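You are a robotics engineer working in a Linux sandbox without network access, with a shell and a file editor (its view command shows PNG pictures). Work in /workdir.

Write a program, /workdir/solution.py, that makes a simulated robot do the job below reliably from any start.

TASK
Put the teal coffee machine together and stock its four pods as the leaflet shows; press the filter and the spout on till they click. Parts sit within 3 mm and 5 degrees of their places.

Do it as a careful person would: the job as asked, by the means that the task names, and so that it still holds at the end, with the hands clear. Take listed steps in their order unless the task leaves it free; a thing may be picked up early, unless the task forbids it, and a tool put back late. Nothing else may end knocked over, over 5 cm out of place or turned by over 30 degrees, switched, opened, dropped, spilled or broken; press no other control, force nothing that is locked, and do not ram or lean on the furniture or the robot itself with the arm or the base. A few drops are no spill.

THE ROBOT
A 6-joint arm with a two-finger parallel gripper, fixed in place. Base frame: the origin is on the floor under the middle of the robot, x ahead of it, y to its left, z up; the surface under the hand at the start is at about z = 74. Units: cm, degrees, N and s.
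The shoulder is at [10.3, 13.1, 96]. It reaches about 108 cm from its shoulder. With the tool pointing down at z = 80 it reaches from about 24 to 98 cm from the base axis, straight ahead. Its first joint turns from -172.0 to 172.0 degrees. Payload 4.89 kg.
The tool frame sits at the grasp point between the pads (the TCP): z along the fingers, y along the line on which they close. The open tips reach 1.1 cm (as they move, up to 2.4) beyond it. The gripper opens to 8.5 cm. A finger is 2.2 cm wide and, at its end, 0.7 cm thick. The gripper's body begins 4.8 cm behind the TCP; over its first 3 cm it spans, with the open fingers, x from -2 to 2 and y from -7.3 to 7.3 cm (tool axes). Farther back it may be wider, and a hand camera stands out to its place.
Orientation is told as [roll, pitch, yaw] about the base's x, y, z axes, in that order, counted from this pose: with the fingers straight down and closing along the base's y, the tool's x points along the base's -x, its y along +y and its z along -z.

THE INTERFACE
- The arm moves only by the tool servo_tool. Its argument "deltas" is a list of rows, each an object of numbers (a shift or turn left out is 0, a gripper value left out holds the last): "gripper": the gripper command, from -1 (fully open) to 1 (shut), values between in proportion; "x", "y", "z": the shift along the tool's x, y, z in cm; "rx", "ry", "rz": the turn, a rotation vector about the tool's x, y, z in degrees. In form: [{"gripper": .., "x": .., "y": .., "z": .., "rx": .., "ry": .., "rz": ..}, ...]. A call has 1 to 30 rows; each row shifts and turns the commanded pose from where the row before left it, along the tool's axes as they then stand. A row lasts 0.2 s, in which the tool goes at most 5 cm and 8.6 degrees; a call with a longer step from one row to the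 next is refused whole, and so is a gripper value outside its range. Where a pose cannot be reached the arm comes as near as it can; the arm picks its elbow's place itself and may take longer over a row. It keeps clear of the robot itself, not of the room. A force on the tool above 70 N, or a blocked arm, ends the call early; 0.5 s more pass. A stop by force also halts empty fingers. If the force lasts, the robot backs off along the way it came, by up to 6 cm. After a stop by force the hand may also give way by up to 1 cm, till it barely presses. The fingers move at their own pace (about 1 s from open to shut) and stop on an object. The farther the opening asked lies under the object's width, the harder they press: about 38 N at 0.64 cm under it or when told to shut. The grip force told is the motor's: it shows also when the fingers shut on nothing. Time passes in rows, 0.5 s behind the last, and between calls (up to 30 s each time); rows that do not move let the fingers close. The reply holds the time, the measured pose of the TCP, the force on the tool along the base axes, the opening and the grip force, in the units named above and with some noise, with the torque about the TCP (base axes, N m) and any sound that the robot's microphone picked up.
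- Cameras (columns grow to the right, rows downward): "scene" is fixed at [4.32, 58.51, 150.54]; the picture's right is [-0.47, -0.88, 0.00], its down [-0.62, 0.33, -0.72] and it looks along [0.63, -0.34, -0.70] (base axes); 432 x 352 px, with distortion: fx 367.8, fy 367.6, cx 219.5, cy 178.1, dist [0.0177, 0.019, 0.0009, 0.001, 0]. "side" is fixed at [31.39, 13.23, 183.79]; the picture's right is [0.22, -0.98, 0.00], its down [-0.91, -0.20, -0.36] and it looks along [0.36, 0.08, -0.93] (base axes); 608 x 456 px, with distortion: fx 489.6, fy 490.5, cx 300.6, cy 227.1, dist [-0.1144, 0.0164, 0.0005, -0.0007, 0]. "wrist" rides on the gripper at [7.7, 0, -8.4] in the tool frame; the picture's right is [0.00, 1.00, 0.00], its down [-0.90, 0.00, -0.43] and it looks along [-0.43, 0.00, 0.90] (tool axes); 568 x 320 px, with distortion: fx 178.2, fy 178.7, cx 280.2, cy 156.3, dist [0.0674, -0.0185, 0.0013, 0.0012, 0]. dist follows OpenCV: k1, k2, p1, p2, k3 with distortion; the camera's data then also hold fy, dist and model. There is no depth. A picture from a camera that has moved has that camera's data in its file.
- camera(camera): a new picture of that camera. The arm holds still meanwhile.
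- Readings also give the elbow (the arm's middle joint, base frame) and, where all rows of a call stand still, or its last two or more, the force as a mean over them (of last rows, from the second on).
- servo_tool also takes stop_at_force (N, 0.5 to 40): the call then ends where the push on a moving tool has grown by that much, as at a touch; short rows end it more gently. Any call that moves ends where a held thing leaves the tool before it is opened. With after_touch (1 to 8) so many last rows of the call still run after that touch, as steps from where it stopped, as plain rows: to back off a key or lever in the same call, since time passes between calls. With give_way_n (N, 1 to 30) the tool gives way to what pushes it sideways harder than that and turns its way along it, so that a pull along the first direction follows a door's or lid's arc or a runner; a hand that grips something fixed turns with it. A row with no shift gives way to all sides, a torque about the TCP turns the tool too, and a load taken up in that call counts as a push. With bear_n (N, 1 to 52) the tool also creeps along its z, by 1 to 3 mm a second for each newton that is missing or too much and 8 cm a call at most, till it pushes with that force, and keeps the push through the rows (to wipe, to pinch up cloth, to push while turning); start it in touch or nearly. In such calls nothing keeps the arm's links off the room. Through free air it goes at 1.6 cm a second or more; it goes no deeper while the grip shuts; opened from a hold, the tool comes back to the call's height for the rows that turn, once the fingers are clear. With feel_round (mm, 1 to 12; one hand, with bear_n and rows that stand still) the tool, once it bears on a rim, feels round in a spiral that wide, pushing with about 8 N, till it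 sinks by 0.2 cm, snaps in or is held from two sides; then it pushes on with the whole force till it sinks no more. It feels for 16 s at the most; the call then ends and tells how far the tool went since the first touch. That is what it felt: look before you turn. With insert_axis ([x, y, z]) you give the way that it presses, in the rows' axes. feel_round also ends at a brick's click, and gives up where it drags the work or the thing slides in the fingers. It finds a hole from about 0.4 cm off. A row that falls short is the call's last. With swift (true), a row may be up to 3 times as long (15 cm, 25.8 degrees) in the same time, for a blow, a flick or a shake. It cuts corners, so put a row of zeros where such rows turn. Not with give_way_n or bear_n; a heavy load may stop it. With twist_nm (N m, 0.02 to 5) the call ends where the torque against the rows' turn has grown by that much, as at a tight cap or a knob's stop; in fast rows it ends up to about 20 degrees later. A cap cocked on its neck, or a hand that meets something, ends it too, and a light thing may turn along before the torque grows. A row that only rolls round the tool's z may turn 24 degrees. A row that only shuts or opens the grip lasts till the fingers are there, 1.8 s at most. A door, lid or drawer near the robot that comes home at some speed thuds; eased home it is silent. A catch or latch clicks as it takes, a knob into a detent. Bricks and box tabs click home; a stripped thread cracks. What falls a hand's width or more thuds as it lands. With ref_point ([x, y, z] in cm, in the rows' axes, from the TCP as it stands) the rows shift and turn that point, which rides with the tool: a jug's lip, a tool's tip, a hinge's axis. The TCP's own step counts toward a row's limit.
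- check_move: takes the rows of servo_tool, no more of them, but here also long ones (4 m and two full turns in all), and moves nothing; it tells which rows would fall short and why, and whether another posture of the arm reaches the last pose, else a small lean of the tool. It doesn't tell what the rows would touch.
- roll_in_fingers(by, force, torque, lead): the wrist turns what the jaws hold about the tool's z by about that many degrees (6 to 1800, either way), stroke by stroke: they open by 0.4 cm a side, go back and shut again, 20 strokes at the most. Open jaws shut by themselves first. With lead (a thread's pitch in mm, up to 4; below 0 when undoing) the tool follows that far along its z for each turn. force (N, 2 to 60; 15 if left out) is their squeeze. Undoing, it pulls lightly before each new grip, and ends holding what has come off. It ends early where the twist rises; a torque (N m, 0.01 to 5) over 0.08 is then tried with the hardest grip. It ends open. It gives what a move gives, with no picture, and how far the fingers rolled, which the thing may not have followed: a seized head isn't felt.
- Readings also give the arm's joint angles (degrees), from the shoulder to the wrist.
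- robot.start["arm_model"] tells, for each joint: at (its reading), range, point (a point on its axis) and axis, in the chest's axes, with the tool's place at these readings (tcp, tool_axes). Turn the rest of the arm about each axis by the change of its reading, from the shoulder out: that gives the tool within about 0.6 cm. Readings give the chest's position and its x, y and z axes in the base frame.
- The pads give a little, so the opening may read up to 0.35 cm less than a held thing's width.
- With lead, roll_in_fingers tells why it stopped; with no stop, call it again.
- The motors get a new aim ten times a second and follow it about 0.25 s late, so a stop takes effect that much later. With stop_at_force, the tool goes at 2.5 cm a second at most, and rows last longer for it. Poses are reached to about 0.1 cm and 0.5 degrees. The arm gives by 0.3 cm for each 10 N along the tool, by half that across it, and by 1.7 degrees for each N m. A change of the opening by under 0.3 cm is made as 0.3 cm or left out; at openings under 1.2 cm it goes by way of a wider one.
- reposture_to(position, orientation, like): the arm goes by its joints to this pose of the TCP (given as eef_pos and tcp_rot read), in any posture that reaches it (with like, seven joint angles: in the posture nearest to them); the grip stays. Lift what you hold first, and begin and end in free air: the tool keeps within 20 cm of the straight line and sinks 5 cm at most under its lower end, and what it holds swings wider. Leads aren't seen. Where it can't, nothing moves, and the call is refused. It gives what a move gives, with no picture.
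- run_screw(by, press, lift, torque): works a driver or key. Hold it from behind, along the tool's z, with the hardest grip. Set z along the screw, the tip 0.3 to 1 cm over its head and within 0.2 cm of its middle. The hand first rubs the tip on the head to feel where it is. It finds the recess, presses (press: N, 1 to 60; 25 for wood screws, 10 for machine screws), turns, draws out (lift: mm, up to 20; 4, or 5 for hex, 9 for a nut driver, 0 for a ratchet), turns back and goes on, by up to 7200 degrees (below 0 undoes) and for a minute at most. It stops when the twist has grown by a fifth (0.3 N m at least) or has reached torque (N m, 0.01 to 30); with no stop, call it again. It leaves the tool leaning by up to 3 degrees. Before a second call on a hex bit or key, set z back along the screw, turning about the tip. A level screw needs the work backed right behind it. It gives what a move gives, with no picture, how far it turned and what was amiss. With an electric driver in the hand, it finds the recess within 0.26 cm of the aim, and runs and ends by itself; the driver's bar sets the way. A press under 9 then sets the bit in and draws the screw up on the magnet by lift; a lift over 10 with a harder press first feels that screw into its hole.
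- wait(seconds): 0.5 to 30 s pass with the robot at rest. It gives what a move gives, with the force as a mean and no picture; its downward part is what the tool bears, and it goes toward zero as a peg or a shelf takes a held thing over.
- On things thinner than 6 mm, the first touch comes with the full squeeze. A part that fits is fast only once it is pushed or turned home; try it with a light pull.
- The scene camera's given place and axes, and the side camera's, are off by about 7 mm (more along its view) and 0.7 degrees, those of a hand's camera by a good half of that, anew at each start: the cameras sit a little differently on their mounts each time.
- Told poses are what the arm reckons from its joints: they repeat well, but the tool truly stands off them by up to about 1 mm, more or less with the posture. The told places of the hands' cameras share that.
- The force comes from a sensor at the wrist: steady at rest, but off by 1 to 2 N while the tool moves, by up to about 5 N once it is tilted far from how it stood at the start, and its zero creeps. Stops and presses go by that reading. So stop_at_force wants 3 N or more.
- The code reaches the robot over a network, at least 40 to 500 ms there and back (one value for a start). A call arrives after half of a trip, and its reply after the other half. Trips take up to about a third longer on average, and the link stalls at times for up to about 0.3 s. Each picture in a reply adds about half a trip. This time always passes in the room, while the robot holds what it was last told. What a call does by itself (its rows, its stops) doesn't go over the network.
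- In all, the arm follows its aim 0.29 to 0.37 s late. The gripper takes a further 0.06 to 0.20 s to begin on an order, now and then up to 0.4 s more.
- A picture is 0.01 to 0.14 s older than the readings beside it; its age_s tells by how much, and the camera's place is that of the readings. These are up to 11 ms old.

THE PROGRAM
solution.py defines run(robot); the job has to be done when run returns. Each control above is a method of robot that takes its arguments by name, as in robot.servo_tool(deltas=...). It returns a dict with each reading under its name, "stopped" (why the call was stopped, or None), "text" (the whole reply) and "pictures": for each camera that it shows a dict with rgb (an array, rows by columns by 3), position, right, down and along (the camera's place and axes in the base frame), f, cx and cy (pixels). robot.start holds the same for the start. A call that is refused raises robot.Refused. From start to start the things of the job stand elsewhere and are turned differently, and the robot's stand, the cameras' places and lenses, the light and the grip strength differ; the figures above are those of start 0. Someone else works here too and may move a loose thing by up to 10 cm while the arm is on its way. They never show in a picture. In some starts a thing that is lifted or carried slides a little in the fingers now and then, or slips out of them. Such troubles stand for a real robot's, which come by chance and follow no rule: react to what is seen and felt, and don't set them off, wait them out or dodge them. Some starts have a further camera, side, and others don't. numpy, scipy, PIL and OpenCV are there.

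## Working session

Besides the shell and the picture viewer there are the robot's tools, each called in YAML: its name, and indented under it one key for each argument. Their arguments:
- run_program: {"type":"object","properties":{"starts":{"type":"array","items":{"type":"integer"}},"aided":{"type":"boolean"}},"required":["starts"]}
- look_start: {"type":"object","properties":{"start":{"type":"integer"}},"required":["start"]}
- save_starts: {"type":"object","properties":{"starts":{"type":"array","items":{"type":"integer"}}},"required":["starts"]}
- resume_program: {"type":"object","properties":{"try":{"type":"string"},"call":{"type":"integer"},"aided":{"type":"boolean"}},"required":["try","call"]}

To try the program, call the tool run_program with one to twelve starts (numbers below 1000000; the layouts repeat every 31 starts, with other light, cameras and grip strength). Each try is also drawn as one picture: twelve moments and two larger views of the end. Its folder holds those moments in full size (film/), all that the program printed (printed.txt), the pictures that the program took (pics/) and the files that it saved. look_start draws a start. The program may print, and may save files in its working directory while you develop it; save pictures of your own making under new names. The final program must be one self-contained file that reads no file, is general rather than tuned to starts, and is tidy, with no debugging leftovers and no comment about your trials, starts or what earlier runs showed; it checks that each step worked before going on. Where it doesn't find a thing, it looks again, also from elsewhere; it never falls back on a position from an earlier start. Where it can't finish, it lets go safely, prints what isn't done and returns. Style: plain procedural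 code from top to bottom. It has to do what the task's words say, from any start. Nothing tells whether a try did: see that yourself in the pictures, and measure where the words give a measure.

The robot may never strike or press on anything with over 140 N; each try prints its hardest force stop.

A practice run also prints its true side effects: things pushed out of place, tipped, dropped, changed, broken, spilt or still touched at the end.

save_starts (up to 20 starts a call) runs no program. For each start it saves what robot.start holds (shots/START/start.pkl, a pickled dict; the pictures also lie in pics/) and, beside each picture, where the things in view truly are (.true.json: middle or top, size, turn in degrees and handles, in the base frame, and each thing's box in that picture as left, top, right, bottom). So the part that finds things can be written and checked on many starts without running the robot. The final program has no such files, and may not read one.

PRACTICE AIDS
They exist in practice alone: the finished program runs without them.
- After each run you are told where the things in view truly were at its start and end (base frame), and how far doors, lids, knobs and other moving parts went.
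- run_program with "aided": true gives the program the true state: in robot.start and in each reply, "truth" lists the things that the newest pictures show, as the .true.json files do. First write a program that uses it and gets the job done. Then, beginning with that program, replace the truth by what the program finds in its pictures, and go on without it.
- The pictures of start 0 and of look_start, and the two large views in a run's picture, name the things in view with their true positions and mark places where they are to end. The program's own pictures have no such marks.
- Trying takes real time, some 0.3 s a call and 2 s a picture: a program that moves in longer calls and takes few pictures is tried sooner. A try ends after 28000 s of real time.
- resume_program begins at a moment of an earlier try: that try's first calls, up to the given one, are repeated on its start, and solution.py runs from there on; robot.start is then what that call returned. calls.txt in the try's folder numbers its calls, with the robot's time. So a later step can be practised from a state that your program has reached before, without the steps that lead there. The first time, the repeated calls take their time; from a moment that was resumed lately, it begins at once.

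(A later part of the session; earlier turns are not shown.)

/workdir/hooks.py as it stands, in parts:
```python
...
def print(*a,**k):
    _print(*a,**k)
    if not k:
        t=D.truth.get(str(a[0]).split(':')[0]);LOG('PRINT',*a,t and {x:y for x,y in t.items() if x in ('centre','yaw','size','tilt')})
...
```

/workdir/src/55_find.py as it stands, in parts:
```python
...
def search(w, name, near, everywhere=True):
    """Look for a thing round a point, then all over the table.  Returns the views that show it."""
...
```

run_program:
  starts: [313,314,317,318,319,320,322,323,324,325,326,327]
  aided: true

```text
start 313: the program ran to its end; ended at 1344 s after 505 calls; force stops 0; side effects: none; picture: runs/015_start313/film.png
truly, at the start (base frame, cm): teal coffee machine middle [64.7, 28.6, 82.5], turned -47.0 degrees; drip tray middle [43.0, 41.2, 75.5], turned -45.0 degrees; red float middle [38.4, 69.5, 75.4], turned -132.0 degrees; cup grid middle [31.5, 50.4, 75.3], turned 31.0 degrees; grey pod box middle [45.3, 67.2, 78.4], turned -45.0 degrees; grey box lid middle [51.3, 61.2, 75.5], turned -45.0 degrees; frother jug middle [38.2, 60.1, 78.1], turned -45.0 degrees; frother whisk middle [40.9, 52.3, 77.5], turned -21.0 degrees; round frother lid middle [57.5, 55.6, 75.6], turned -45.0 degrees; clear water tank middle [105.3, 13.2, 81.4], turned -37.0 degrees; black tank lid middle [97.8, 3.2, 75.5], turned -37.0 degrees; brew unit middle [92.1, 23.9, 77.7], turned -37.0 degrees; teal machine hood middle [89.2, 12.0, 76.9], turned 47.0 degrees; gold coffee pod middle [88.1, -0.5, 75.8], turned -37.0 degrees; purple coffee pod middle [87.3, -11.5, 75.4], turned 153.0 degrees; green coffee pod middle [93.0, -4.2, 75.8], turned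 -37.0 degrees
truly, at the end (base frame, cm): teal coffee machine middle [64.7, 28.6, 82.5], turned -47.0 degrees; drip tray middle [66.7, 16.6, 77.3], turned -46.0 degrees; red float middle [66.7, 16.7, 78.0], turned 106.0 degrees; cup grid middle [66.7, 16.6, 78.6], turned 133.0 degrees; grey pod box middle [62.1, 40.3, 80.2], turned -47.0 degrees; grey box lid middle [62.1, 40.2, 84.7], turned -47.0 degrees; frother jug middle [60.6, 24.0, 79.9], turned -163.0 degrees; frother whisk middle [60.5, 23.9, 79.7], turned -68.0 degrees; round frother lid middle [60.6, 24.0, 84.3], turned -17.0 degrees; clear water tank middle [68.8, 33.1, 83.2], turned 134.0 degrees; black tank lid middle [68.9, 33.1, 90.7], turned 134.0 degrees; brew unit middle [75.9, 25.4, 89.8], turned 134.0 degrees; teal machine hood middle [75.9, 25.4, 92.7], turned 134.0 degrees; gold coffee pod middle [54.0, 34.8, 77.6], turned -82.0 degrees; purple coffee pod middle [57.4, 31.1, 77.6], turned 2.0 degrees; green coffee pod middle [50.4, 31.4, 77.6], turned -9.0 degrees
drip tray: the drip tray slipped out of the fingers; trying again
tank: there is no way to the place of the tank; trying again
The machine is put together and stocked.

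start 314: the program ran to its end; ended at 1147 s after 445 calls; force stops 0; side effects: none; picture: runs/015_start314/film.png
truly, at the start (base frame, cm): teal coffee machine middle [70.7, 21.1, 82.5], turned -42.0 degrees; drip tray middle [44.5, 35.1, 75.5], turned -49.0 degrees; red float middle [51.9, 46.8, 75.8], turned -143.0 degrees; cup grid middle [33.7, 47.3, 75.2], turned -49.0 degrees; grey pod box middle [48.4, 60.9, 78.4], turned -49.0 degrees; grey box lid middle [54.0, 54.6, 75.5], turned -49.0 degrees; frother jug middle [40.9, 54.3, 78.1], turned -49.0 degrees; frother whisk middle [37.8, 40.2, 77.5], turned -29.0 degrees; round frother lid middle [59.9, 48.7, 75.6], turned -49.0 degrees; clear water tank middle [112.1, 6.8, 81.4], turned -36.0 degrees; black tank lid middle [104.4, 0.3, 75.5], turned -135.0 degrees; brew unit middle [98.7, 17.2, 77.7], turned -36.0 degrees; teal machine hood middle [93.5, 5.9, 76.9], turned -36.0 degrees; gold coffee pod middle [95.2, -7.2, 75.8], turned -36.0 degrees; purple coffee pod middle [85.4, -0.1, 75.8], turned -36.0 degrees; green coffee pod middle [100.1, -10.8, 75.8], turned -36.0 degrees
truly, at the end (base frame, cm): teal coffee machine middle [70.7, 21.1, 82.5], turned -42.0 degrees; drip tray middle [73.5, 9.3, 77.3], turned -43.0 degrees; red float middle [73.5, 9.3, 78.0], turned -21.0 degrees; cup grid middle [73.5, 9.3, 78.6], turned -43.0 degrees; grey pod box middle [67.3, 32.4, 80.2], turned -42.0 degrees; grey box lid middle [67.3, 32.5, 84.7], turned -43.0 degrees; frother jug middle [66.9, 16.2, 79.9], turned -166.0 degrees; frother whisk middle [66.8, 16.2, 79.7], turned 4.0 degrees; round frother lid middle [66.9, 16.2, 84.3], turned 180.0 degrees; clear water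 tank middle [74.4, 25.8, 83.2], turned -42.0 degrees; black tank lid middle [74.4, 25.8, 90.7], turned -42.0 degrees; brew unit middle [82.1, 18.8, 89.8], turned -43.0 degrees; teal machine hood middle [82.1, 18.8, 92.7], turned -42.0 degrees; gold coffee pod middle [59.6, 26.5, 77.6], turned -78.0 degrees; purple coffee pod middle [63.2, 23.0, 77.6], turned -94.0 degrees; green coffee pod middle [56.2, 22.8, 77.6], turned -153.0 degrees
The machine is put together and stocked.

start 317: the program ran to its end; ended at 1273 s after 496 calls; force stops 0; side effects: none; picture: runs/015_start317/film.png
truly, at the start (base frame, cm): teal coffee machine middle [58.6, -37.6, 82.5], turned -89.0 degrees; drip tray middle [49.2, -16.2, 75.5], turned -88.0 degrees; red float middle [43.8, 7.4, 74.8], turned 20.0 degrees; cup grid middle [48.7, 0.1, 75.2], turned -88.0 degrees; grey pod box middle [68.7, 1.2, 78.4], turned -88.0 degrees; grey box lid middle [68.9, -7.3, 75.5], turned -88.0 degrees; frother jug middle [58.7, 0.9, 78.1], turned -88.0 degrees; frother whisk middle [55.0, -8.2, 77.5], turned 145.0 degrees; round frother lid middle [69.7, -15.6, 75.6], turned -88.0 degrees; clear water tank middle [74.0, -81.0, 81.4], turned -88.0 degrees; black tank lid middle [61.5, -81.4, 75.5], turned -88.0 degrees; brew unit middle [73.9, -64.0, 77.7], turned -88.0 degrees; teal machine hood middle [61.8, -66.9, 76.9], turned -88.0 degrees; gold coffee pod middle [52.5, -76.3, 75.8], turned -88.0 degrees; purple coffee pod middle [52.1, -64.1, 75.8], turned -88.0 degrees; green coffee pod middle [52.8, -82.4, 75.8], turned -88.0 degrees
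truly, at the end (base frame, cm): teal coffee machine middle [58.6, -37.6, 82.5], turned -89.0 degrees; drip tray middle [52.0, -47.8, 77.3], turned -89.0 degrees; red float middle [52.0, -47.8, 78.0], turned -167.0 degrees; cup grid middle [51.9, -47.8, 78.6], turned -89.0 degrees; grey pod box middle [64.5, -27.3, 80.2], turned -89.0 degrees; grey box lid middle [64.5, -27.3, 84.7], turned -89.0 degrees; frother jug middle [52.5, -38.3, 79.9], turned 107.0 degrees; frother whisk middle [52.6, -38.3, 79.7], turned 65.0 degrees; round frother lid middle [52.4, -38.3, 84.3], turned 47.0 degrees; clear water tank middle [64.6, -37.0, 83.2], turned -89.0 degrees; black tank lid middle [64.6, -37.0, 90.7], turned -89.0 degrees; brew unit middle [64.9, -47.5, 89.8], turned 91.0 degrees; teal machine hood middle [64.8, -47.5, 92.7], turned 92.0 degrees; gold coffee pod middle [54.8, -25.9, 77.6], turned 108.0 degrees; purple coffee pod middle [54.9, -30.8, 77.6], turned 93.0 degrees; green coffee pod middle [49.8, -26.0, 77.6], turned 169.0 degrees
The machine is put together and stocked.

start 318: the program ran to its end; ended at 1135 s after 446 calls; force stops 0; side effects: none; picture: runs/015_start318/film.png
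truly, at the start (base frame, cm): teal coffee machine middle [68.5, 20.5, 82.5], turned 49.0 degrees; drip tray middle [53.6, 37.6, 75.5], turned -45.0 degrees; red float middle [32.5, 49.5, 75.4], turned 97.0 degrees; cup grid middle [42.1, 49.1, 75.2], turned -45.0 degrees; grey pod box middle [55.9, 63.6, 78.4], turned -45.0 degrees; grey box lid middle [61.9, 57.6, 75.5], turned -45.0 degrees; frother jug middle [48.8, 56.6, 78.1], turned -45.0 degrees; frother whisk middle [50.2, 47.4, 77.5], turned 112.0 degrees; round frother lid middle [68.1, 52.1, 75.6], turned -45.0 degrees; clear water tank middle [113.2, 4.7, 81.4], turned -43.0 degrees; black tank lid middle [104.7, -4.5, 75.5], turned -43.0 degrees; brew unit middle [101.1, 16.7, 77.7], turned -43.0 degrees; teal machine hood middle [94.6, 6.0, 76.9], turned -43.0 degrees; gold coffee pod middle [97.7, -2.4, 75.8], turned -124.0 degrees; purple coffee pod middle [85.8, 1.2, 75.8], turned -43.0 degrees; green coffee pod middle [99.1, -11.3, 75.8], turned -43.0 degrees
truly, at the end (base frame, cm): teal coffee machine middle [68.5, 20.5, 82.5], turned 49.0 degrees; drip tray middle [80.2, 23.5, 77.3], turned 49.0 degrees; red float middle [80.2, 23.5, 78.0], turned -51.0 degrees; cup grid middle [80.2, 23.4, 78.6], turned 49.0 degrees; grey pod box middle [57.1, 16.8, 80.2], turned -131.0 degrees; grey box lid middle [57.1, 16.8, 84.7], turned 49.0 degrees; frother jug middle [73.4, 16.7, 79.9], turned -72.0 degrees; frother whisk middle [73.4, 16.8, 79.7], turned 161.0 degrees; round frother lid middle [73.4, 16.7, 84.3], turned 3.0 degrees; clear water tank middle [63.6, 24.0, 83.2], turned 49.0 degrees; black tank lid middle [63.6, 24.0, 90.7], turned 49.0 degrees; brew unit middle [70.6, 32.0, 89.8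], turned 49.0 degrees; teal machine hood middle [70.6, 31.8, 92.7], turned -131.0 degrees; gold coffee pod middle [63.2, 9.2, 77.6], turned 0.0 degrees; purple coffee pod middle [66.6, 13.0, 77.6], turned -10.0 degrees; green coffee pod middle [67.1, 6.0, 77.6], turned -129.0 degrees
The machine is put together and stocked.

start 319: the program ran to its end; ended at 1828 s after 656 calls; force stops 0; side effects: none; picture: runs/015_start319/film.png
truly, at the start (base frame, cm): teal coffee machine middle [76.3, 14.1, 82.5], turned -38.0 degrees; drip tray middle [51.6, 23.9, 75.5], turned -44.0 degrees; red float middle [43.8, 31.6, 75.8], turned 150.0 degrees; cup grid middle [39.9, 35.1, 75.2], turned -44.0 degrees; grey pod box middle [53.3, 49.9, 78.4], turned -44.0 degrees; grey box lid middle [59.5, 44.1, 75.5], turned -44.0 degrees; frother jug middle [46.4, 42.7, 78.1], turned -44.0 degrees; frother whisk middle [49.8, 35.7, 77.5], turned -66.0 degrees; round frother lid middle [65.8, 38.7, 75.6], turned -44.0 degrees; clear water tank middle [109.0, -4.7, 81.4], turned 126.0 degrees; black tank lid middle [102.5, -15.6, 75.5], turned -45.0 degrees; brew unit middle [102.0, 2.4, 77.7], turned -86.0 degrees; teal machine hood middle [92.8, -4.7, 76.9], turned -45.0 degrees; gold coffee pod middle [92.4, -17.9, 75.8], turned -45.0 degrees; purple coffee pod middle [83.8, -9.3, 75.8], turned -45.0 degrees; green coffee pod middle [100.9, -26.1, 75.4], turned 101.0 degrees
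truly, at the end (base frame, cm): teal coffee machine middle [76.3, 14.1, 82.5], turned -38.0 degrees; drip tray middle [80.0, 2.6, 77.3], turned -38.0 degrees; red float middle [80.0, 2.6, 78.0], turned 83.0 degrees; cup grid middle [80.0, 2.6, 78.6], turned -38.0 degrees; grey pod box middle [72.1, 25.3, 80.2], turned -38.0 degrees; grey box lid middle [72.1, 25.2, 84.7], turned -38.0 degrees; frother jug middle [72.8, 9.0, 79.9], turned -157.0 degrees; frother whisk middle [72.8, 9.0, 79.7], turned -109.0 degrees; round frother lid middle [72.8, 8.9, 84.3], turned -8.0 degrees; clear water tank middle [79.6, 19.0, 83.2], turned 141.0 degrees; black tank lid middle [79.6, 19.1, 90.7], turned -39.0 degrees; brew unit middle [87.9, 12.6, 89.8], turned -38.0 degrees; teal machine hood middle [87.8, 12.6, 92.7], turned 142.0 degrees; gold coffee pod middle [64.9, 18.7, 77.6], turned -84.0 degrees; purple coffee pod middle [68.7, 15.6, 77.6], turned 81.0 degrees; green coffee pod middle [61.6, 15.0, 77.9], turned 64.0 degrees
pod box: the fingers did not close on the pod box; trying again
pod box: the pod box is no longer where it was; trying again
pod box: the pod box is no longer where it was; trying again
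pod box: no grasp on the pod box can be reached; trying again
cup grid: the cup grid slipped out of the fingers; trying again
The machine is put together and stocked.

start 320: the program ran to its end; ended at 1648 s after 576 calls; force stops 0; side effects: none; picture: runs/015_start320/film.png
truly, at the start (base frame, cm): teal coffee machine middle [66.2, 26.7, 82.5], turned -44.0 degrees; drip tray middle [44.8, 36.9, 75.5], turned -45.0 degrees; red float middle [37.7, 39.4, 75.8], turned -148.0 degrees; cup grid middle [33.2, 48.3, 75.2], turned -45.0 degrees; grey pod box middle [46.8, 62.9, 78.4], turned -45.0 degrees; grey box lid middle [52.9, 57.0, 75.5], turned -45.0 degrees; frother jug middle [39.8, 55.8, 78.1], turned -45.0 degrees; frother whisk middle [41.2, 47.1, 77.5], turned 119.0 degrees; round frother lid middle [59.2, 51.5, 75.6], turned -45.0 degrees; clear water tank middle [104.3, 7.4, 81.4], turned -45.0 degrees; black tank lid middle [95.5, -1.4, 75.5], turned -45.0 degrees; brew unit middle [92.6, 19.8, 77.7], turned -45.0 degrees; teal machine hood middle [85.8, 9.4, 76.9], turned -45.0 degrees; gold coffee pod middle [85.4, -5.2, 75.8], turned -98.0 degrees; purple coffee pod middle [76.8, 4.8, 75.8], turned -45.0 degrees; green coffee pod middle [95.4, 12.7, 75.8], turned 107.0 degrees
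truly, at the end (base frame, cm): teal coffee machine middle [66.3, 26.7, 82.5], turned -44.0 degrees; drip tray middle [68.5, 14.8, 77.3], turned -44.0 degrees; red float middle [68.5, 14.8, 78.0], turned -178.0 degrees; cup grid middle [68.6, 14.8, 78.6], turned -44.0 degrees; grey pod box middle [63.3, 38.2, 80.2], turned -44.0 degrees; grey box lid middle [63.3, 38.2, 84.7], turned -44.0 degrees; frother jug middle [62.3, 21.9, 79.9], turned -164.0 degrees; frother whisk middle [62.3, 22.0, 79.7], turned 75.0 degrees; round frother lid middle [62.2, 21.8, 84.3], turned -14.0 degrees; clear water tank middle [70.2, 31.3, 83.2], turned -45.0 degrees; black tank lid middle [70.2, 31.3, 90.7], turned 135.0 degrees; brew unit middle [77.6, 23.9, 89.8], turned -45.0 degrees; teal machine hood middle [77.7, 24.0, 92.7], turned -44.0 degrees; gold coffee pod middle [55.4, 32.5, 77.6], turned -142.0 degrees; purple coffee pod middle [58.9, 29.0, 77.6], turned -105.0 degrees; green coffee pod middle [51.8, 28.9, 77.6], turned 137.0 degrees
spout: the spout is no longer where it was; trying again
spout: there is no way to the spout; trying again
spout: the spout does not go in; trying again
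The machine is put together and stocked.

start 322: the program ran to its end; ended at 1321 s after 465 calls; force stops 0; side effects: none; picture: runs/015_start322/film.png
truly, at the start (base frame, cm): teal coffee machine middle [68.5, 18.8, 82.5], turned -45.0 degrees; drip tray middle [43.9, 32.7, 75.5], turned 15.0 degrees; red float middle [31.4, 36.4, 75.4], turned 65.0 degrees; cup grid middle [37.1, 42.6, 75.2], turned -87.0 degrees; grey pod box middle [48.8, 56.6, 78.4], turned -45.0 degrees; grey box lid middle [54.8, 50.6, 75.5], turned -45.0 degrees; frother jug middle [42.4, 51.1, 78.1], turned -138.0 degrees; frother whisk middle [47.0, 45.0, 77.5], turned -15.0 degrees; round frother lid middle [59.9, 45.2, 75.6], turned 133.0 degrees; clear water tank middle [107.3, -1.2, 81.4], turned -48.0 degrees; black tank lid middle [98.0, -9.5, 75.5], turned -48.0 degrees; brew unit middle [94.6, 9.5, 77.7], turned -144.0 degrees; teal machine hood middle [88.9, 1.9, 76.9], turned -48.0 degrees; gold coffee pod middle [87.8, -11.3, 75.8], turned -48.0 degrees; purple coffee pod middle [79.7, -2.2, 75.8], turned -48.0 degrees; green coffee pod middle [101.5, 3.4, 75.8], turned -127.0 degrees
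truly, at the end (base frame, cm): teal coffee machine middle [68.5, 18.8, 82.5], turned -45.0 degrees; drip tray middle [70.9, 6.9, 77.3], turned 135.0 degrees; red float middle [70.9, 7.0, 78.0], turned -25.0 degrees; cup grid middle [70.8, 6.9, 78.6], turned -44.0 degrees; grey pod box middle [65.6, 30.4, 80.2], turned -45.0 degrees; grey box lid middle [65.6, 30.3, 84.7], turned -45.0 degrees; frother jug middle [64.4, 14.0, 79.9], turned 104.0 degrees; frother whisk middle [64.5, 14.0, 79.7], turned -68.0 degrees; round frother lid middle [64.5, 13.9, 84.3], turned 89.0 degrees; clear water tank middle [72.4, 23.3, 83.2], turned -45.0 degrees; black tank lid middle [72.3, 23.3, 90.7], turned -45.0 degrees; brew unit middle [79.8, 16.0, 89.8], turned -45.0 degrees; teal machine hood middle [79.8, 16.0, 92.7], turned -44.0 degrees; gold coffee pod middle [57.6, 24.7, 77.6], turned -93.0 degrees; purple coffee pod middle [61.1, 21.1, 77.6], turned 72.0 degrees; green coffee pod middle [54.1, 21.0, 77.6], turned 128.0 degrees
brew unit: the brew unit slipped out of the fingers; trying again
The machine is put together and stocked.

start 323: the program ran to its end; ended at 2095 s after 734 calls; force stops 0; side effects: none; picture: runs/015_start323/film.png
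truly, at the start (base frame, cm): teal coffee machine middle [55.8, -38.7, 82.5], turned -95.0 degrees; drip tray middle [49.0, -15.6, 75.5], turned -85.0 degrees; red float middle [49.8, -5.0, 75.8], turned -85.0 degrees; cup grid middle [47.5, 0.6, 75.2], turned -85.0 degrees; grey pod box middle [67.4, 2.9, 78.4], turned -85.0 degrees; grey box lid middle [69.3, -5.6, 75.6], turned -90.0 degrees; frother jug middle [56.4, 0.8, 78.1], turned 81.0 degrees; frother whisk middle [55.7, -9.8, 77.5], turned -85.0 degrees; round frother lid middle [69.4, -13.7, 75.6], turned -85.0 degrees; clear water tank middle [69.0, -78.5, 81.4], turned -90.0 degrees; black tank lid middle [55.8, -73.0, 75.5], turned -83.0 degrees; brew unit middle [69.5, -61.5, 77.7], turned -90.0 degrees; teal machine hood middle [57.3, -64.0, 76.9], turned -90.0 degrees; gold coffee pod middle [54.5, -85.1, 75.4], turned -21.0 degrees; purple coffee pod middle [47.7, -60.9, 75.8], turned -90.0 degrees; green coffee pod middle [47.7, -79.1, 75.8], turned -90.0 degrees
truly, at the end (base frame, cm): teal coffee machine middle [55.8, -38.7, 82.5], turned -95.0 degrees; drip tray middle [48.3, -48.2, 77.3], turned -95.0 degrees; red float middle [48.3, -48.2, 78.0], turned -152.0 degrees; cup grid middle [48.3, -48.2, 78.6], turned -95.0 degrees; grey pod box middle [62.9, -29.1, 80.2], turned -95.0 degrees; grey box lid middle [62.8, -29.1, 84.7], turned -95.0 degrees; frother jug middle [49.7, -38.8, 79.9], turned -13.0 degrees; frother whisk middle [49.8, -38.8, 79.7], turned 179.0 degrees; round frother lid middle [49.6, -38.7, 84.3], turned -179.0 degrees; clear water tank middle [61.9, -38.7, 83.2], turned 85.0 degrees; black tank lid middle [55.8, -73.0, 75.5], turned -83.0 degrees; brew unit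 middle [69.5, -61.5, 77.7], turned -90.0 degrees; teal machine hood middle [57.3, -64.0, 76.9], turned -90.0 degrees; gold coffee pod middle [54.5, -85.1, 75.4], turned -21.0 degrees; purple coffee pod middle [47.7, -60.9, 75.8], turned -90.0 degrees; green coffee pod middle [47.7, -79.1, 75.8], turned -90.0 degrees
tank: there is no way to the tank; trying again
filter: the filter slipped out of the fingers; trying again
filter: the filter does not go in; trying again
filter: the filter does not go in; trying again
filter: the filter no longer sits in the fingers as planned; trying again
filter: the filter slipped out of the fingers; trying again
filter: the filter does not go in; trying again
filter: the filter does not go in; trying again
filter: the filter does not go in; trying again
Giving up: the filter could not be put in
Not done: filter, tank lid, brew unit, hood, spout, red pod, green pod, purple pod, gold pod

start 324: the program ran to its end; ended at 1907 s after 747 calls; force stops 0; side effects: none; picture: runs/015_start324/film.png
truly, at the start (base frame, cm): teal coffee machine middle [73.5, 31.1, 82.5], turned -45.0 degrees; drip tray middle [41.7, 43.2, 75.5], turned 147.0 degrees; red float middle [40.0, 34.6, 75.4], turned 167.0 degrees; cup grid middle [35.0, 49.1, 75.2], turned -45.0 degrees; grey pod box middle [48.8, 63.6, 78.4], turned -45.0 degrees; grey box lid middle [54.8, 57.6, 75.5], turned -45.0 degrees; frother jug middle [41.7, 56.6, 78.1], turned -45.0 degrees; frother whisk middle [40.0, 64.0, 77.1], turned 56.0 degrees; round frother lid middle [63.4, 52.3, 75.6], turned -180.0 degrees; clear water tank middle [104.7, 6.4, 81.4], turned -42.0 degrees; black tank lid middle [96.4, -2.9, 75.5], turned -42.0 degrees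; brew unit middle [92.3, 18.1, 77.7], turned -42.0 degrees; teal machine hood middle [86.1, 7.3, 76.9], turned -42.0 degrees; gold coffee pod middle [86.4, -5.8, 75.8], turned -42.0 degrees; purple coffee pod middle [89.1, -0.5, 75.8], turned -36.0 degrees; green coffee pod middle [91.0, -9.9, 75.8], turned -42.0 degrees
truly, at the end (base frame, cm): teal coffee machine middle [75.3, 29.6, 82.5], turned -40.0 degrees; drip tray middle [78.7, 17.9, 77.3], turned 141.0 degrees; red float middle [78.7, 17.9, 78.0], turned 157.0 degrees; cup grid middle [78.7, 17.8, 78.6], turned -39.0 degrees; grey pod box middle [71.4, 40.8, 80.2], turned -39.0 degrees; grey box lid middle [71.4, 40.8, 84.7], turned -40.0 degrees; frother jug middle [71.7, 24.4, 79.9], turned -33.0 degrees; frother whisk middle [71.7, 24.5, 79.7], turned 17.0 degrees; round frother lid middle [71.7, 24.5, 84.3], turned 126.0 degrees; clear water tank middle [78.8, 34.5, 83.2], turned -39.0 degrees; black tank lid middle [78.8, 34.4, 90.7], turned 141.0 degrees; brew unit middle [86.8, 27.8, 89.8], turned 140.0 degrees; teal machine hood middle [86.9, 27.8, 92.7], turned -39.0 degrees; gold coffee pod middle [86.4, -5.8, 75.8], turned -42.0 degrees; purple coffee pod middle [89.1, -0.5, 75.8], turned -36.0 degrees; green coffee pod middle [91.0, -9.9, 75.8], turned -42.0 degrees
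drip tray: the drip tray no longer sits in the fingers as planned; trying again
whisk: the whisk is no longer where it was; trying again
spout: no grasp on the spout can be reached; trying again
spout: the fingers met something on their way to the spout; trying again
spout: the fingers met something on their way to the spout; trying again
spout: the fingers met something on their way to the spout; trying again
spout: the fingers met something on their way to the spout; trying again
spout: the fingers met something on their way to the spout; trying again
spout: the fingers met something on their way to the spout; trying again
spout: the fingers met something on their way to the spout; trying again
Giving up: the spout could not be put in
Not done: spout, red pod, green pod, purple pod, gold pod

start 325: the program ran to its end; ended at 1166 s after 467 calls; force stops 0; side effects: none; picture: runs/015_start325/film.png
truly, at the start (base frame, cm): teal coffee machine middle [73.6, 17.5, 82.5], turned -49.0 degrees; drip tray middle [50.1, 27.0, 75.5], turned -45.0 degrees; red float middle [37.5, 47.3, 75.4], turned 45.0 degrees; cup grid middle [38.5, 38.5, 75.2], turned -45.0 degrees; grey pod box middle [52.3, 53.0, 78.4], turned -45.0 degrees; grey box lid middle [58.3, 47.0, 75.5], turned -45.0 degrees; frother jug middle [45.3, 46.0, 78.1], turned -45.0 degrees; frother whisk middle [48.0, 34.4, 77.5], turned -58.0 degrees; round frother lid middle [64.6, 41.5, 75.6], turned -45.0 degrees; clear water tank middle [106.6, -0.8, 81.4], turned 71.0 degrees; black tank lid middle [99.0, -12.0, 75.5], turned -45.0 degrees; brew unit middle [96.2, 9.2, 77.7], turned -45.0 degrees; teal machine hood middle [89.3, -1.2, 76.9], turned -45.0 degrees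; gold coffee pod middle [88.9, -14.4, 75.8], turned -45.0 degrees; purple coffee pod middle [80.3, -5.8, 75.8], turned -45.0 degrees; green coffee pod middle [97.6, -22.4, 75.4], turned -113.0 degrees
truly, at the end (base frame, cm): teal coffee machine middle [73.6, 17.5, 82.5], turned -49.0 degrees; drip tray middle [75.1, 5.4, 77.3], turned -49.0 degrees; red float middle [75.1, 5.4, 78.0], turned -34.0 degrees; cup grid middle [75.0, 5.4, 78.6], turned -49.0 degrees; grey pod box middle [71.7, 29.2, 80.2], turned -49.0 degrees; grey box lid middle [71.7, 29.3, 84.7], turned -49.0 degrees; frother jug middle [69.3, 13.1, 79.9], turned -168.0 degrees; frother whisk middle [69.4, 13.1, 79.7], turned -106.0 degrees; round frother lid middle [69.3, 13.0, 84.3], turned -93.0 degrees; clear water tank middle [77.9, 21.7, 83.2], turned 131.0 degrees; black tank lid middle [77.9, 21.7, 90.7], turned 131.0 degrees; brew unit middle [84.7, 13.9, 89.8], turned 131.0 degrees; teal machine hood middle [84.8, 13.8, 92.7], turned -49.0 degrees; gold coffee pod middle [63.2, 24.2, 77.6], turned -95.0 degrees; purple coffee pod middle [66.5, 20.4, 77.6], turned -3.0 degrees; green coffee pod middle [59.4, 20.9, 77.6], turned 141.0 degrees
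The machine is put together and stocked.

start 326: the program ran to its end; ended at 1143 s after 458 calls; force stops 0; side effects: none; picture: runs/015_start326/film.png
truly, at the start (base frame, cm): teal coffee machine middle [67.2, 25.3, 82.5], turned -50.0 degrees; drip tray middle [46.5, 37.6, 75.5], turned -45.0 degrees; red float middle [41.2, 40.7, 75.8], turned -76.0 degrees; cup grid middle [36.2, 48.9, 75.2], turned 52.0 degrees; grey pod box middle [48.8, 63.6, 78.4], turned -45.0 degrees; grey box lid middle [54.8, 57.6, 75.5], turned -45.0 degrees; frother jug middle [41.7, 56.6, 78.1], turned -45.0 degrees; frother whisk middle [40.9, 66.3, 77.1], turned 16.0 degrees; round frother lid middle [61.0, 52.1, 75.6], turned -45.0 degrees; clear water tank middle [109.4, 7.7, 81.4], turned -39.0 degrees; black tank lid middle [101.5, -2.0, 75.5], turned -39.0 degrees; brew unit middle [96.5, 18.9, 77.7], turned -39.0 degrees; teal machine hood middle [90.8, 7.8, 76.9], turned -39.0 degrees; gold coffee pod middle [91.7, -5.3, 75.8], turned -39.0 degrees; purple coffee pod middle [82.3, 2.4, 75.8], turned -39.0 degrees; green coffee pod middle [103.0, 13.3, 75.8], turned 44.0 degrees
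truly, at the end (base frame, cm): teal coffee machine middle [67.2, 25.3, 82.5], turned -50.0 degrees; drip tray middle [68.4, 13.2, 77.3], turned -50.0 degrees; red float middle [68.4, 13.2, 78.0], turned -126.0 degrees; cup grid middle [68.4, 13.1, 78.6], turned 130.0 degrees; grey pod box middle [65.3, 37.1, 80.2], turned -49.0 degrees; grey box lid middle [65.4, 37.1, 84.7], turned -49.0 degrees; frother jug middle [62.9, 20.9, 79.9], turned -166.0 degrees; frother whisk middle [62.9, 20.9, 79.7], turned -33.0 degrees; round frother lid middle [62.9, 20.9, 84.3], turned -95.0 degrees; clear water tank middle [71.5, 29.5, 83.2], turned -49.0 degrees; black tank lid middle [71.5, 29.5, 90.7], turned 131.0 degrees; brew unit middle [78.2, 21.5, 89.8], turned 130.0 degrees; teal machine hood middle [78.3, 21.6, 92.7], turned -50.0 degrees; gold coffee pod middle [56.8, 32.1, 77.6], turned -89.0 degrees; purple coffee pod middle [60.1, 28.2, 77.6], turned 76.0 degrees; green coffee pod middle [53.1, 28.8, 77.6], turned -65.0 degrees
The machine is put together and stocked.

start 327: the program ran to its end; ended at 2741 s after 1068 calls; force stops 0; side effects: none; picture: runs/015_start327/film.png
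truly, at the start (base frame, cm): teal coffee machine middle [61.9, 20.9, 82.5], turned 49.0 degrees; drip tray middle [42.4, 33.0, 75.5], turned -37.0 degrees; red float middle [36.3, 38.4, 75.8], turned -169.0 degrees; cup grid middle [29.4, 42.8, 75.2], turned -37.0 degrees; grey pod box middle [41.0, 59.0, 78.4], turned -37.0 degrees; grey box lid middle [47.8, 53.9, 75.5], turned -37.0 degrees; frother jug middle [35.0, 51.1, 78.1], turned -37.0 degrees; frother whisk middle [41.4, 46.2, 77.5], turned -37.0 degrees; round frother lid middle [54.7, 49.3, 75.6], turned -37.0 degrees; clear water tank middle [106.8, 7.0, 81.4], turned -41.0 degrees; black tank lid middle [98.6, -2.4, 75.5], turned -41.0 degrees; brew unit middle [94.3, 18.6, 77.7], turned -41.0 degrees; teal machine hood middle [88.2, 7.7, 76.9], turned -41.0 degrees; gold coffee pod middle [88.7, -5.5, 75.8], turned -41.0 degrees; purple coffee pod middle [79.5, 2.5, 75.8], turned -41.0 degrees; green coffee pod middle [93.3, -9.5, 75.8], turned -41.0 degrees
truly, at the end (base frame, cm): teal coffee machine middle [56.8, 14.0, 82.5], turned 51.0 degrees; drip tray middle [68.4, 17.5, 77.3], turned 51.0 degrees; red float middle [68.4, 17.5, 78.0], turned -116.0 degrees; cup grid middle [68.4, 17.5, 78.6], turned 51.0 degrees; grey pod box middle [45.6, 9.9, 80.2], turned -128.0 degrees; grey box lid middle [45.6, 9.8, 84.7], turned -128.0 degrees; frother jug middle [62.0, 10.4, 79.9], turned -62.0 degrees; frother whisk middle [62.0, 10.4, 79.7], turned 89.0 degrees; round frother lid middle [62.0, 10.5, 84.3], turned 89.0 degrees; clear water tank middle [51.8, 17.4, 83.2], turned -128.0 degrees; black tank lid middle [51.9, 17.3, 90.7], turned -128.0 degrees; brew unit middle [58.4, 25.6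, 89.8], turned 51.0 degrees; teal machine hood middle [88.2, 7.7, 76.9], turned -41.0 degrees; gold coffee pod middle [88.7, -5.5, 75.8], turned -41.0 degrees; purple coffee pod middle [79.5, 2.5, 75.8], turned -41.0 degrees; green coffee pod middle [93.3, -9.5, 75.8], turned -41.0 degrees
tank: the tank is no longer where it was; trying again
brew unit: the brew unit does not sit right; trying again
brew unit: the brew unit was not found; trying again
brew unit: the brew unit was not found; trying again
brew unit: the brew unit was not found; trying again
brew unit: the brew unit was not found; trying again
brew unit: the brew unit was not found; trying again
brew unit: the brew unit was not found; trying again
brew unit: the brew unit was not found; trying again
Giving up: the brew unit could not be put in
Not done: brew unit, hood, spout, red pod, green pod, purple pod, gold pod
```

```bash
cd /workdir && cat v/fit.txt; cat > lg.py <<'E'
import sys,re
run,a,b=sys.argv[1],int(sys.argv[2]),int(sys.argv[3])
for l in open(f'/workdir/runs/{run}/log.txt'):
    m=re.match(r'\[(\d+)\]',l)
    if m and a<=int(m[1])<=b and 'KEYS' not in l:
        l=re.sub(r' M \[.*?\]','',l.strip());l=re.sub(r'\s+',' ',l).replace('[ ','[').replace(' ]',']').replace("{'direct': True}",'D').replace("{'direct': False}",'S').replace('stopped in ','').replace('; trying again','')
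        l=re.sub(r"'size': \[.*?\], ",'',l)
        if len(sys.argv)<5 or re.search(sys.argv[4],l): print(l[:190])
E
grep -n "=====" runs/015_start319/log.txt | grep -E "pod" | cut -c1-60 | tr '\n' ';'; echo; python3 lg.py 015_start319 590 615;  grep "===== brew" runs/015_start327/log.txt | head -3
```

```text
drip tray 15 now like 0.570 bias [-0.07  0.02 -0.13] sd [0.09 0.05 0.07]
    {'hx': 2.9, 'hy': 3.8, 'r': 0.53, 'wall': 0.31, 'foot': 0.23, 'fz': 0.43, 'fi': 0.28} like 0.627 bias [ 0.02  0.03 -0.04] sd [0.04 0.05 0.03]
jug 14 now like 0.606 bias [-0.02  0.04 -0.14] sd [0.06 0.05 0.06]
    {'r': 2.9, 'h': 7.36, 'wall': 0.25, 'foot': 0.13} like 0.617 bias [ 0.01  0.04 -0.01] sd [0.06 0.05 0.07]
pod box 14 now like 0.472 bias [-0.04  0.04 -0.11] sd [0.05 0.05 0.06]
    {'hx': 2.8, 'hy': 4.0, 'r': 0.58, 'wall': 0.33, 'foot': 0.02} like 0.441 bias [ 0.02  0.04 -0.03] sd [0.05 0.05 0.03]
pods 14 now like 0.596 bias [-0.03  0.03 -0.11] sd [0.07 0.06 0.07]
    {'r': 1.42, 'taper': 0.3, 'bevel': 0.42, 'top': 2.78, 'fr': 1.85, 'fh': 0.01} like 0.590 bias [-0.    0.03  0.02] sd [0.06 0.05 0.07]
whisk 12 now like 0.530 bias [-0.06 -0.02 -0.01] sd [0.07 0.06 0.09]
    {'r': 1.82, 'h': 0.81, 'b': 0.07, 'r1': 0.76, 'h1': 1.7, 'r2': 0.65, 'b2': 0.23} like 0.528 bias [-0.02 -0.03 -0.02] sd [0.05 0.06 0.06]
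round lid 11 now like 0.691 bias [-0.03  0.02 -0.07] sd [0.06 0.04 0.04]
    {'r': 2.9, 'z0': 0.76, 'z1': 0.85, 'rk': 0.89, 'bk': 0.2} like 0.690 bias [-0.    0.02 -0.03] sd [0.06 0.03 0.03]
tank 10 now like 0.482 bias [ 0.01 -0.01 -0.02] sd [0.05 0.07 0.07]
    {'hx': 2.9, 'hy': 4.7, 'r': 0.55, 'wall': 0.02, 'foot': 0.1} like 0.563 bias [ 0.02 -0.01 -0.04] sd [0.05 0.06 0.04]
26:[76] ===== pod box clock 215.8 real 266;36:[122] ===== pod box clock 340.3 real 373;43:[138] ===== pod box clock 382.5 real 414;53:[206] ===== pod box clock 586.9 real 590;66:[239] ===== pod box clock 678.8 real 671;221:[566] ===== red pod clock 1572.4 real 1563;232:[587] ===== green pod clock 1627.1 real 1618;245:[610] ===== purple pod clock 1695.4 real 1684;256:[633] ===== gold pod clock 1760.2 real 1746;
[592] confirm True [0.42 183.53] moved [0.02 0.01 -0.02] z 73.93 err [0.03 0.08 -0.08]
[597] picked w 2.67 held-plan [0.01 0.04 0.03 -0.11 -0.02 -0.13] err [-0.05 0.07 -0.07]
[601] hold [-0.25 -0. 0.3 0. -0.16 -0.] [0.45 156.67] w 2.67 err [0.17 -0.24 -0.31]
[601] machine True [0.03 0.03 -0.01 -0. -0.02 0.08] [0.59 1594.37] err [0.05 -0.03 0.] yaw -0.4
[603] 16 stop_at=5 F [1.1, 2.4, 0.6] w 2.67 at [-0.11 -0. 0.23] | row 13: FORCE
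[604] hold [0.01 -0.01 0. 0.01 0.02 -0.] [0.34 159.58] w 2.67 err [0.15 -0.21 -0.3]
[605] 14 stop_at=12 F [2.8, 0.6, 1.4] w 2.67 at [0.05 -0.05 0.07] | row 9: FORCE
[605] let go at [0.05 -0.05 0.07] tilt 0.7 F [2.8, 0.6, 1.4]
[610] machine True [-0.03 -0.04 0.02 -0.04 -0.05 0.08] [0.66 1399.21] err [0. -0.03 0.02] yaw -0.3
[610] sits True seen [-0.07 -0.11 0.1 0.47 0.83 0.07] TRUE off seat [-0.21 0.1 0.3]
[610] ===== purple pod clock 1695.4 real 1684
[612] confirm True [0.78 172.48] moved [-0.01 0.01 -0.02] z 74.35 err [0.04 -0.01 -0.06]
[612] plan D cost 1.8 width 2.7 skew 0 tcp [0. 0.6 3.7] pick tilt 0 put tilt 0 cpu 0.6
[615] confirm True [0.76 189.47] moved [0.03 -0. 0.04] z 74.39 err [0.07 -0.01 -0.02]
[300] ===== brew unit clock 753.2 real 869
[325] ===== brew unit clock 810.1 real 934
[425] ===== brew unit clock 1069.5 real 1177
```

```bash
cd /workdir && python3 lg.py 015_start327 300 345; python3 lg.py 015_start327 0 300 'machine False|search|PRINT|confirm False'; echo; python3 lg.py 015_start319 76 262; 
```

```text
[300] machine True [-0.05 0.05 0.02 0.1 -0.04 0.02] [0.36 1592.08] err [0.02 -0.01 0.01] yaw 0.5
[300] sits True seen [-0.01 0.05 -0.08 0.36 2.11 -0.34] TRUE off seat [0.01 -0.06 -0.08]
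[300] ===== brew unit clock 753.2 real 869
[302] confirm True [0.79 438.67] moved [0. -0.09 -0.01] z 74.26 err [0.04 -0.01 -0.14] yaw 0.1
[302] plan D cost 1.4 width 1.4 skew 0 tcp [0. -0.6 8.27] pick tilt 0 put tilt 0 cpu 0.8
[305] confirm True [0.79 487.37] moved [-0.03 0.02 0.07] z 74.33 err [0.01 0.02 -0.07] yaw 0.1
[310] picked w 1.4 held-plan [-0.02 0.01 0.01 -0.21 -0.4 -0.28] err [0.02 -0.01 -0.07] yaw 0.1
[313] hold [0.01 0. -0. -0.01 0.01 0.05] [0.67 400.89] w 1.4 err [-0.02 0.06 -0.04] yaw 0.2
[313] machine True [0.04 0.05 -0.01 0.06 -0.03 -0.08] [0.64 1155.33] err [0.01 0.04 0.] yaw 0.4
[317] 21 stop_at=5 F [0.6, 1.0, 0.2] w 1.4 at [0.06 0.03 -0.01] | row 20: FORCE
[317] let go at [0.06 0.03 -0.01] tilt 0.4 F [0.6, 1.0, 0.2]
[322] machine True [0. -0.05 0.04 -0.05 -0.1 -0.01] [0.28 1561.88] err [0.04 0. 0.04] yaw 0.4
[322] sits False seen [0.4 0.04 0.06 -0.58 -3.15 -0.03] TRUE off seat [0.04 0.04 -0.06]
[322] PRINT brew unit: the brew unit does not sit right {'centre': [58.4, 25.6, 89.8], 'yaw': 51.0, 'tilt': 0}
[325] machine True [-0. 0.03 -0.09 -0.05 0.03 -0.01] [0.42 1642.18] err [0. 0.03 -0.05] yaw 0.4
[325] ===== brew unit clock 810.1 real 934
[325] search brew unit [58.49 25.76 89.91] {}
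[214] confirm False [0.26 674.81] moved [0. 0. 0.] z 74.39 err [0.05 0.14 -0.01] yaw -0.7
[214] PRINT tank: the tank is no longer where it was {'centre': [106.8, 7.0, 81.4], 'yaw': -41.0, 'tilt': 0}
[242] search hood [88.21 7.74 76.89] {'everywhere': False}
[252] search -> hood True [88.2 7.76 74.39] tilt 1.0 [0.58 1079.97]

[76] machine True [-0.03 -0.04 -0.04 -0.07 0.11 -0.05] [0.62 2184.3] err [0.01 -0.02 0.] yaw -0.4
[76] sits True seen [0.08 -0.11 -0.1 -0.41 -0.81 -0.06] TRUE off seat [-0.02 0.1 -0.05]
[76] ===== pod box clock 215.8 real 266
[78] confirm False [0.24 481.65] moved [0. 0. 0.] z 74.26 err [-0.01 0.03 -0.14] yaw 0.6
[78] search pod box [53.29 49.93 78.26] {}
[106] search -> pod box True [75.67 45.89 82.55] tilt 177.0 [0.57 450.35]
[106] study [0. 0.] dark 0.0 up [0.01 0.04 -1. 82.55] turned 0.0
[106] plan D None
[106] plan S cost 28.5 width 8.0 skew 0 tcp [1.39 0. 0.07] pick tilt 46 put tilt False cpu 0.7
[113] confirm True [0.41 276.44] moved [-0.01 -0.04 0.04] z 82.59
[119] PRINT pod box: the fingers did not close on the pod box {'centre': [53.3, 49.9, 78.4], 'yaw': -44.0, 'tilt': 0}
[122] machine True [-0.01 -0.03 0.04 -0.07 0.03 -0.04] [0.67 2437.83] err [-0.01 -0.04 0.04] yaw -0.4
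[122] ===== pod box clock 340.3 real 373
[122] search pod box [53.29 49.93 78.26] {}
[132] search -> pod box True [53.26 49.95 74.36] tilt 0.0 [0.52 1406.62]
[132] plan D cost 0.9 width 5.6 skew 0 tcp [0. -0. 7.42] pick tilt 0 put tilt 0 cpu 0.2
[135] confirm False [0.03 597.78] moved [0. 0. 0.] z 74.36 err [4.4 5.85 -0.04] yaw -1.1
[135] PRINT pod box: the pod box is no longer where it was {'centre': [48.9, 44.1, 78.4], 'yaw': -43.0, 'tilt': 0}
[138] machine True [0.01 0.03 0.01 -0.02 0.03 0.] [0.66 2477.33] err [0.03 -0.02 0.05] yaw -0.4
[138] ===== pod box clock 382.5 real 414
[140] confirm False [0.02 475.84] moved [0. 0. 0.] z 74.36 err [4.4 5.85 -0.04] yaw -1.1
[140] search pod box [53.3 49.95 78.36] {}
[186] search -> pod box True [65.87 64.15 77.83] tilt 86.0 [0.9 45.39]
[193] study [0.05 718.25] dark 0.0 up [0.05 -1. 0.08 78.14] turned 6.0
[193] plan D None
[193] plan S cost 16.2 width 5.6 skew 0 tcp [0. -0.9 -0.68] pick tilt 34 put tilt False cpu 0.6
[202] confirm False [0.08 302.25] moved [0. 0. 0.] z 78.14
[202] PRINT pod box: the pod box is no longer where it was {'centre': [48.9, 44.1, 78.4], 'yaw': -43.0, 'tilt': 0}
[206] machine True [-0.01 0.02 -0.01 0.04 0.07 0.04] [0.64 2382.92] err [0.04 -0.01 0.04] yaw -0.4
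[206] ===== pod box clock 586.9 real 590
[208] confirm False [0.06 137.84] moved [0. 0. 0.] z 78.14
[208] search pod box [67.35 61.46 78.45] {}
[227] search -> pod box True [66.07 64.12 77.5] tilt 81.0 [0.86 37.89]
[232] 12 F [-0.7, 0.4, -2.6] w 7.41 at | out of reach, approached as far as the arm can: row 7 (row 7: the arm would meet the robot's body; short by 0.9 cm and 2.0 degrees)
[234] 7 F [-0.6, 0.6, -2.2] w 7.41 at | out of reach, approached as far as the arm can: row 1 (row 1: the arm would meet the robot's body; short by 0.6 cm and 2.0 degrees)
[235] study [0.08 577.58] dark 0.0 up [0.13 -0.97 0.22 77.17] turned 27.0
[235] plan D None
[235] plan S None
[235] PRINT pod box: no grasp on the pod box can be reached {'centre': [48.9, 44.1, 78.4], 'yaw': -43.0, 'tilt': 0}
[236] 10 F [-0.8, 0.7, -2.3] w 7.41 at | out of reach, approached as far as the arm can: row 1 (row 1: the arm would meet the robot's body; short by 0.6 cm and 0.0 degrees)
[237] 30 F [-0.8, 0.6, -2.2] w 7.41 at | out of reach, approached as far as the arm can: row 1 (row 1: the arm would meet the robot's body; short by 1.2 cm and 0.0 degrees)
[239] machine True [-0.05 0.06 -0.04 0.06 -0.02 -0.05] [0.72 1836.69] err [0.02 0.07 0.01] yaw -0.4
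[239] ===== pod box clock 678.8 real 671
[241] confirm False [0.07 132.52] moved [0. 0. 0.] z 77.17
[241] search pod box [67.38 61.84 78.04] {}
```

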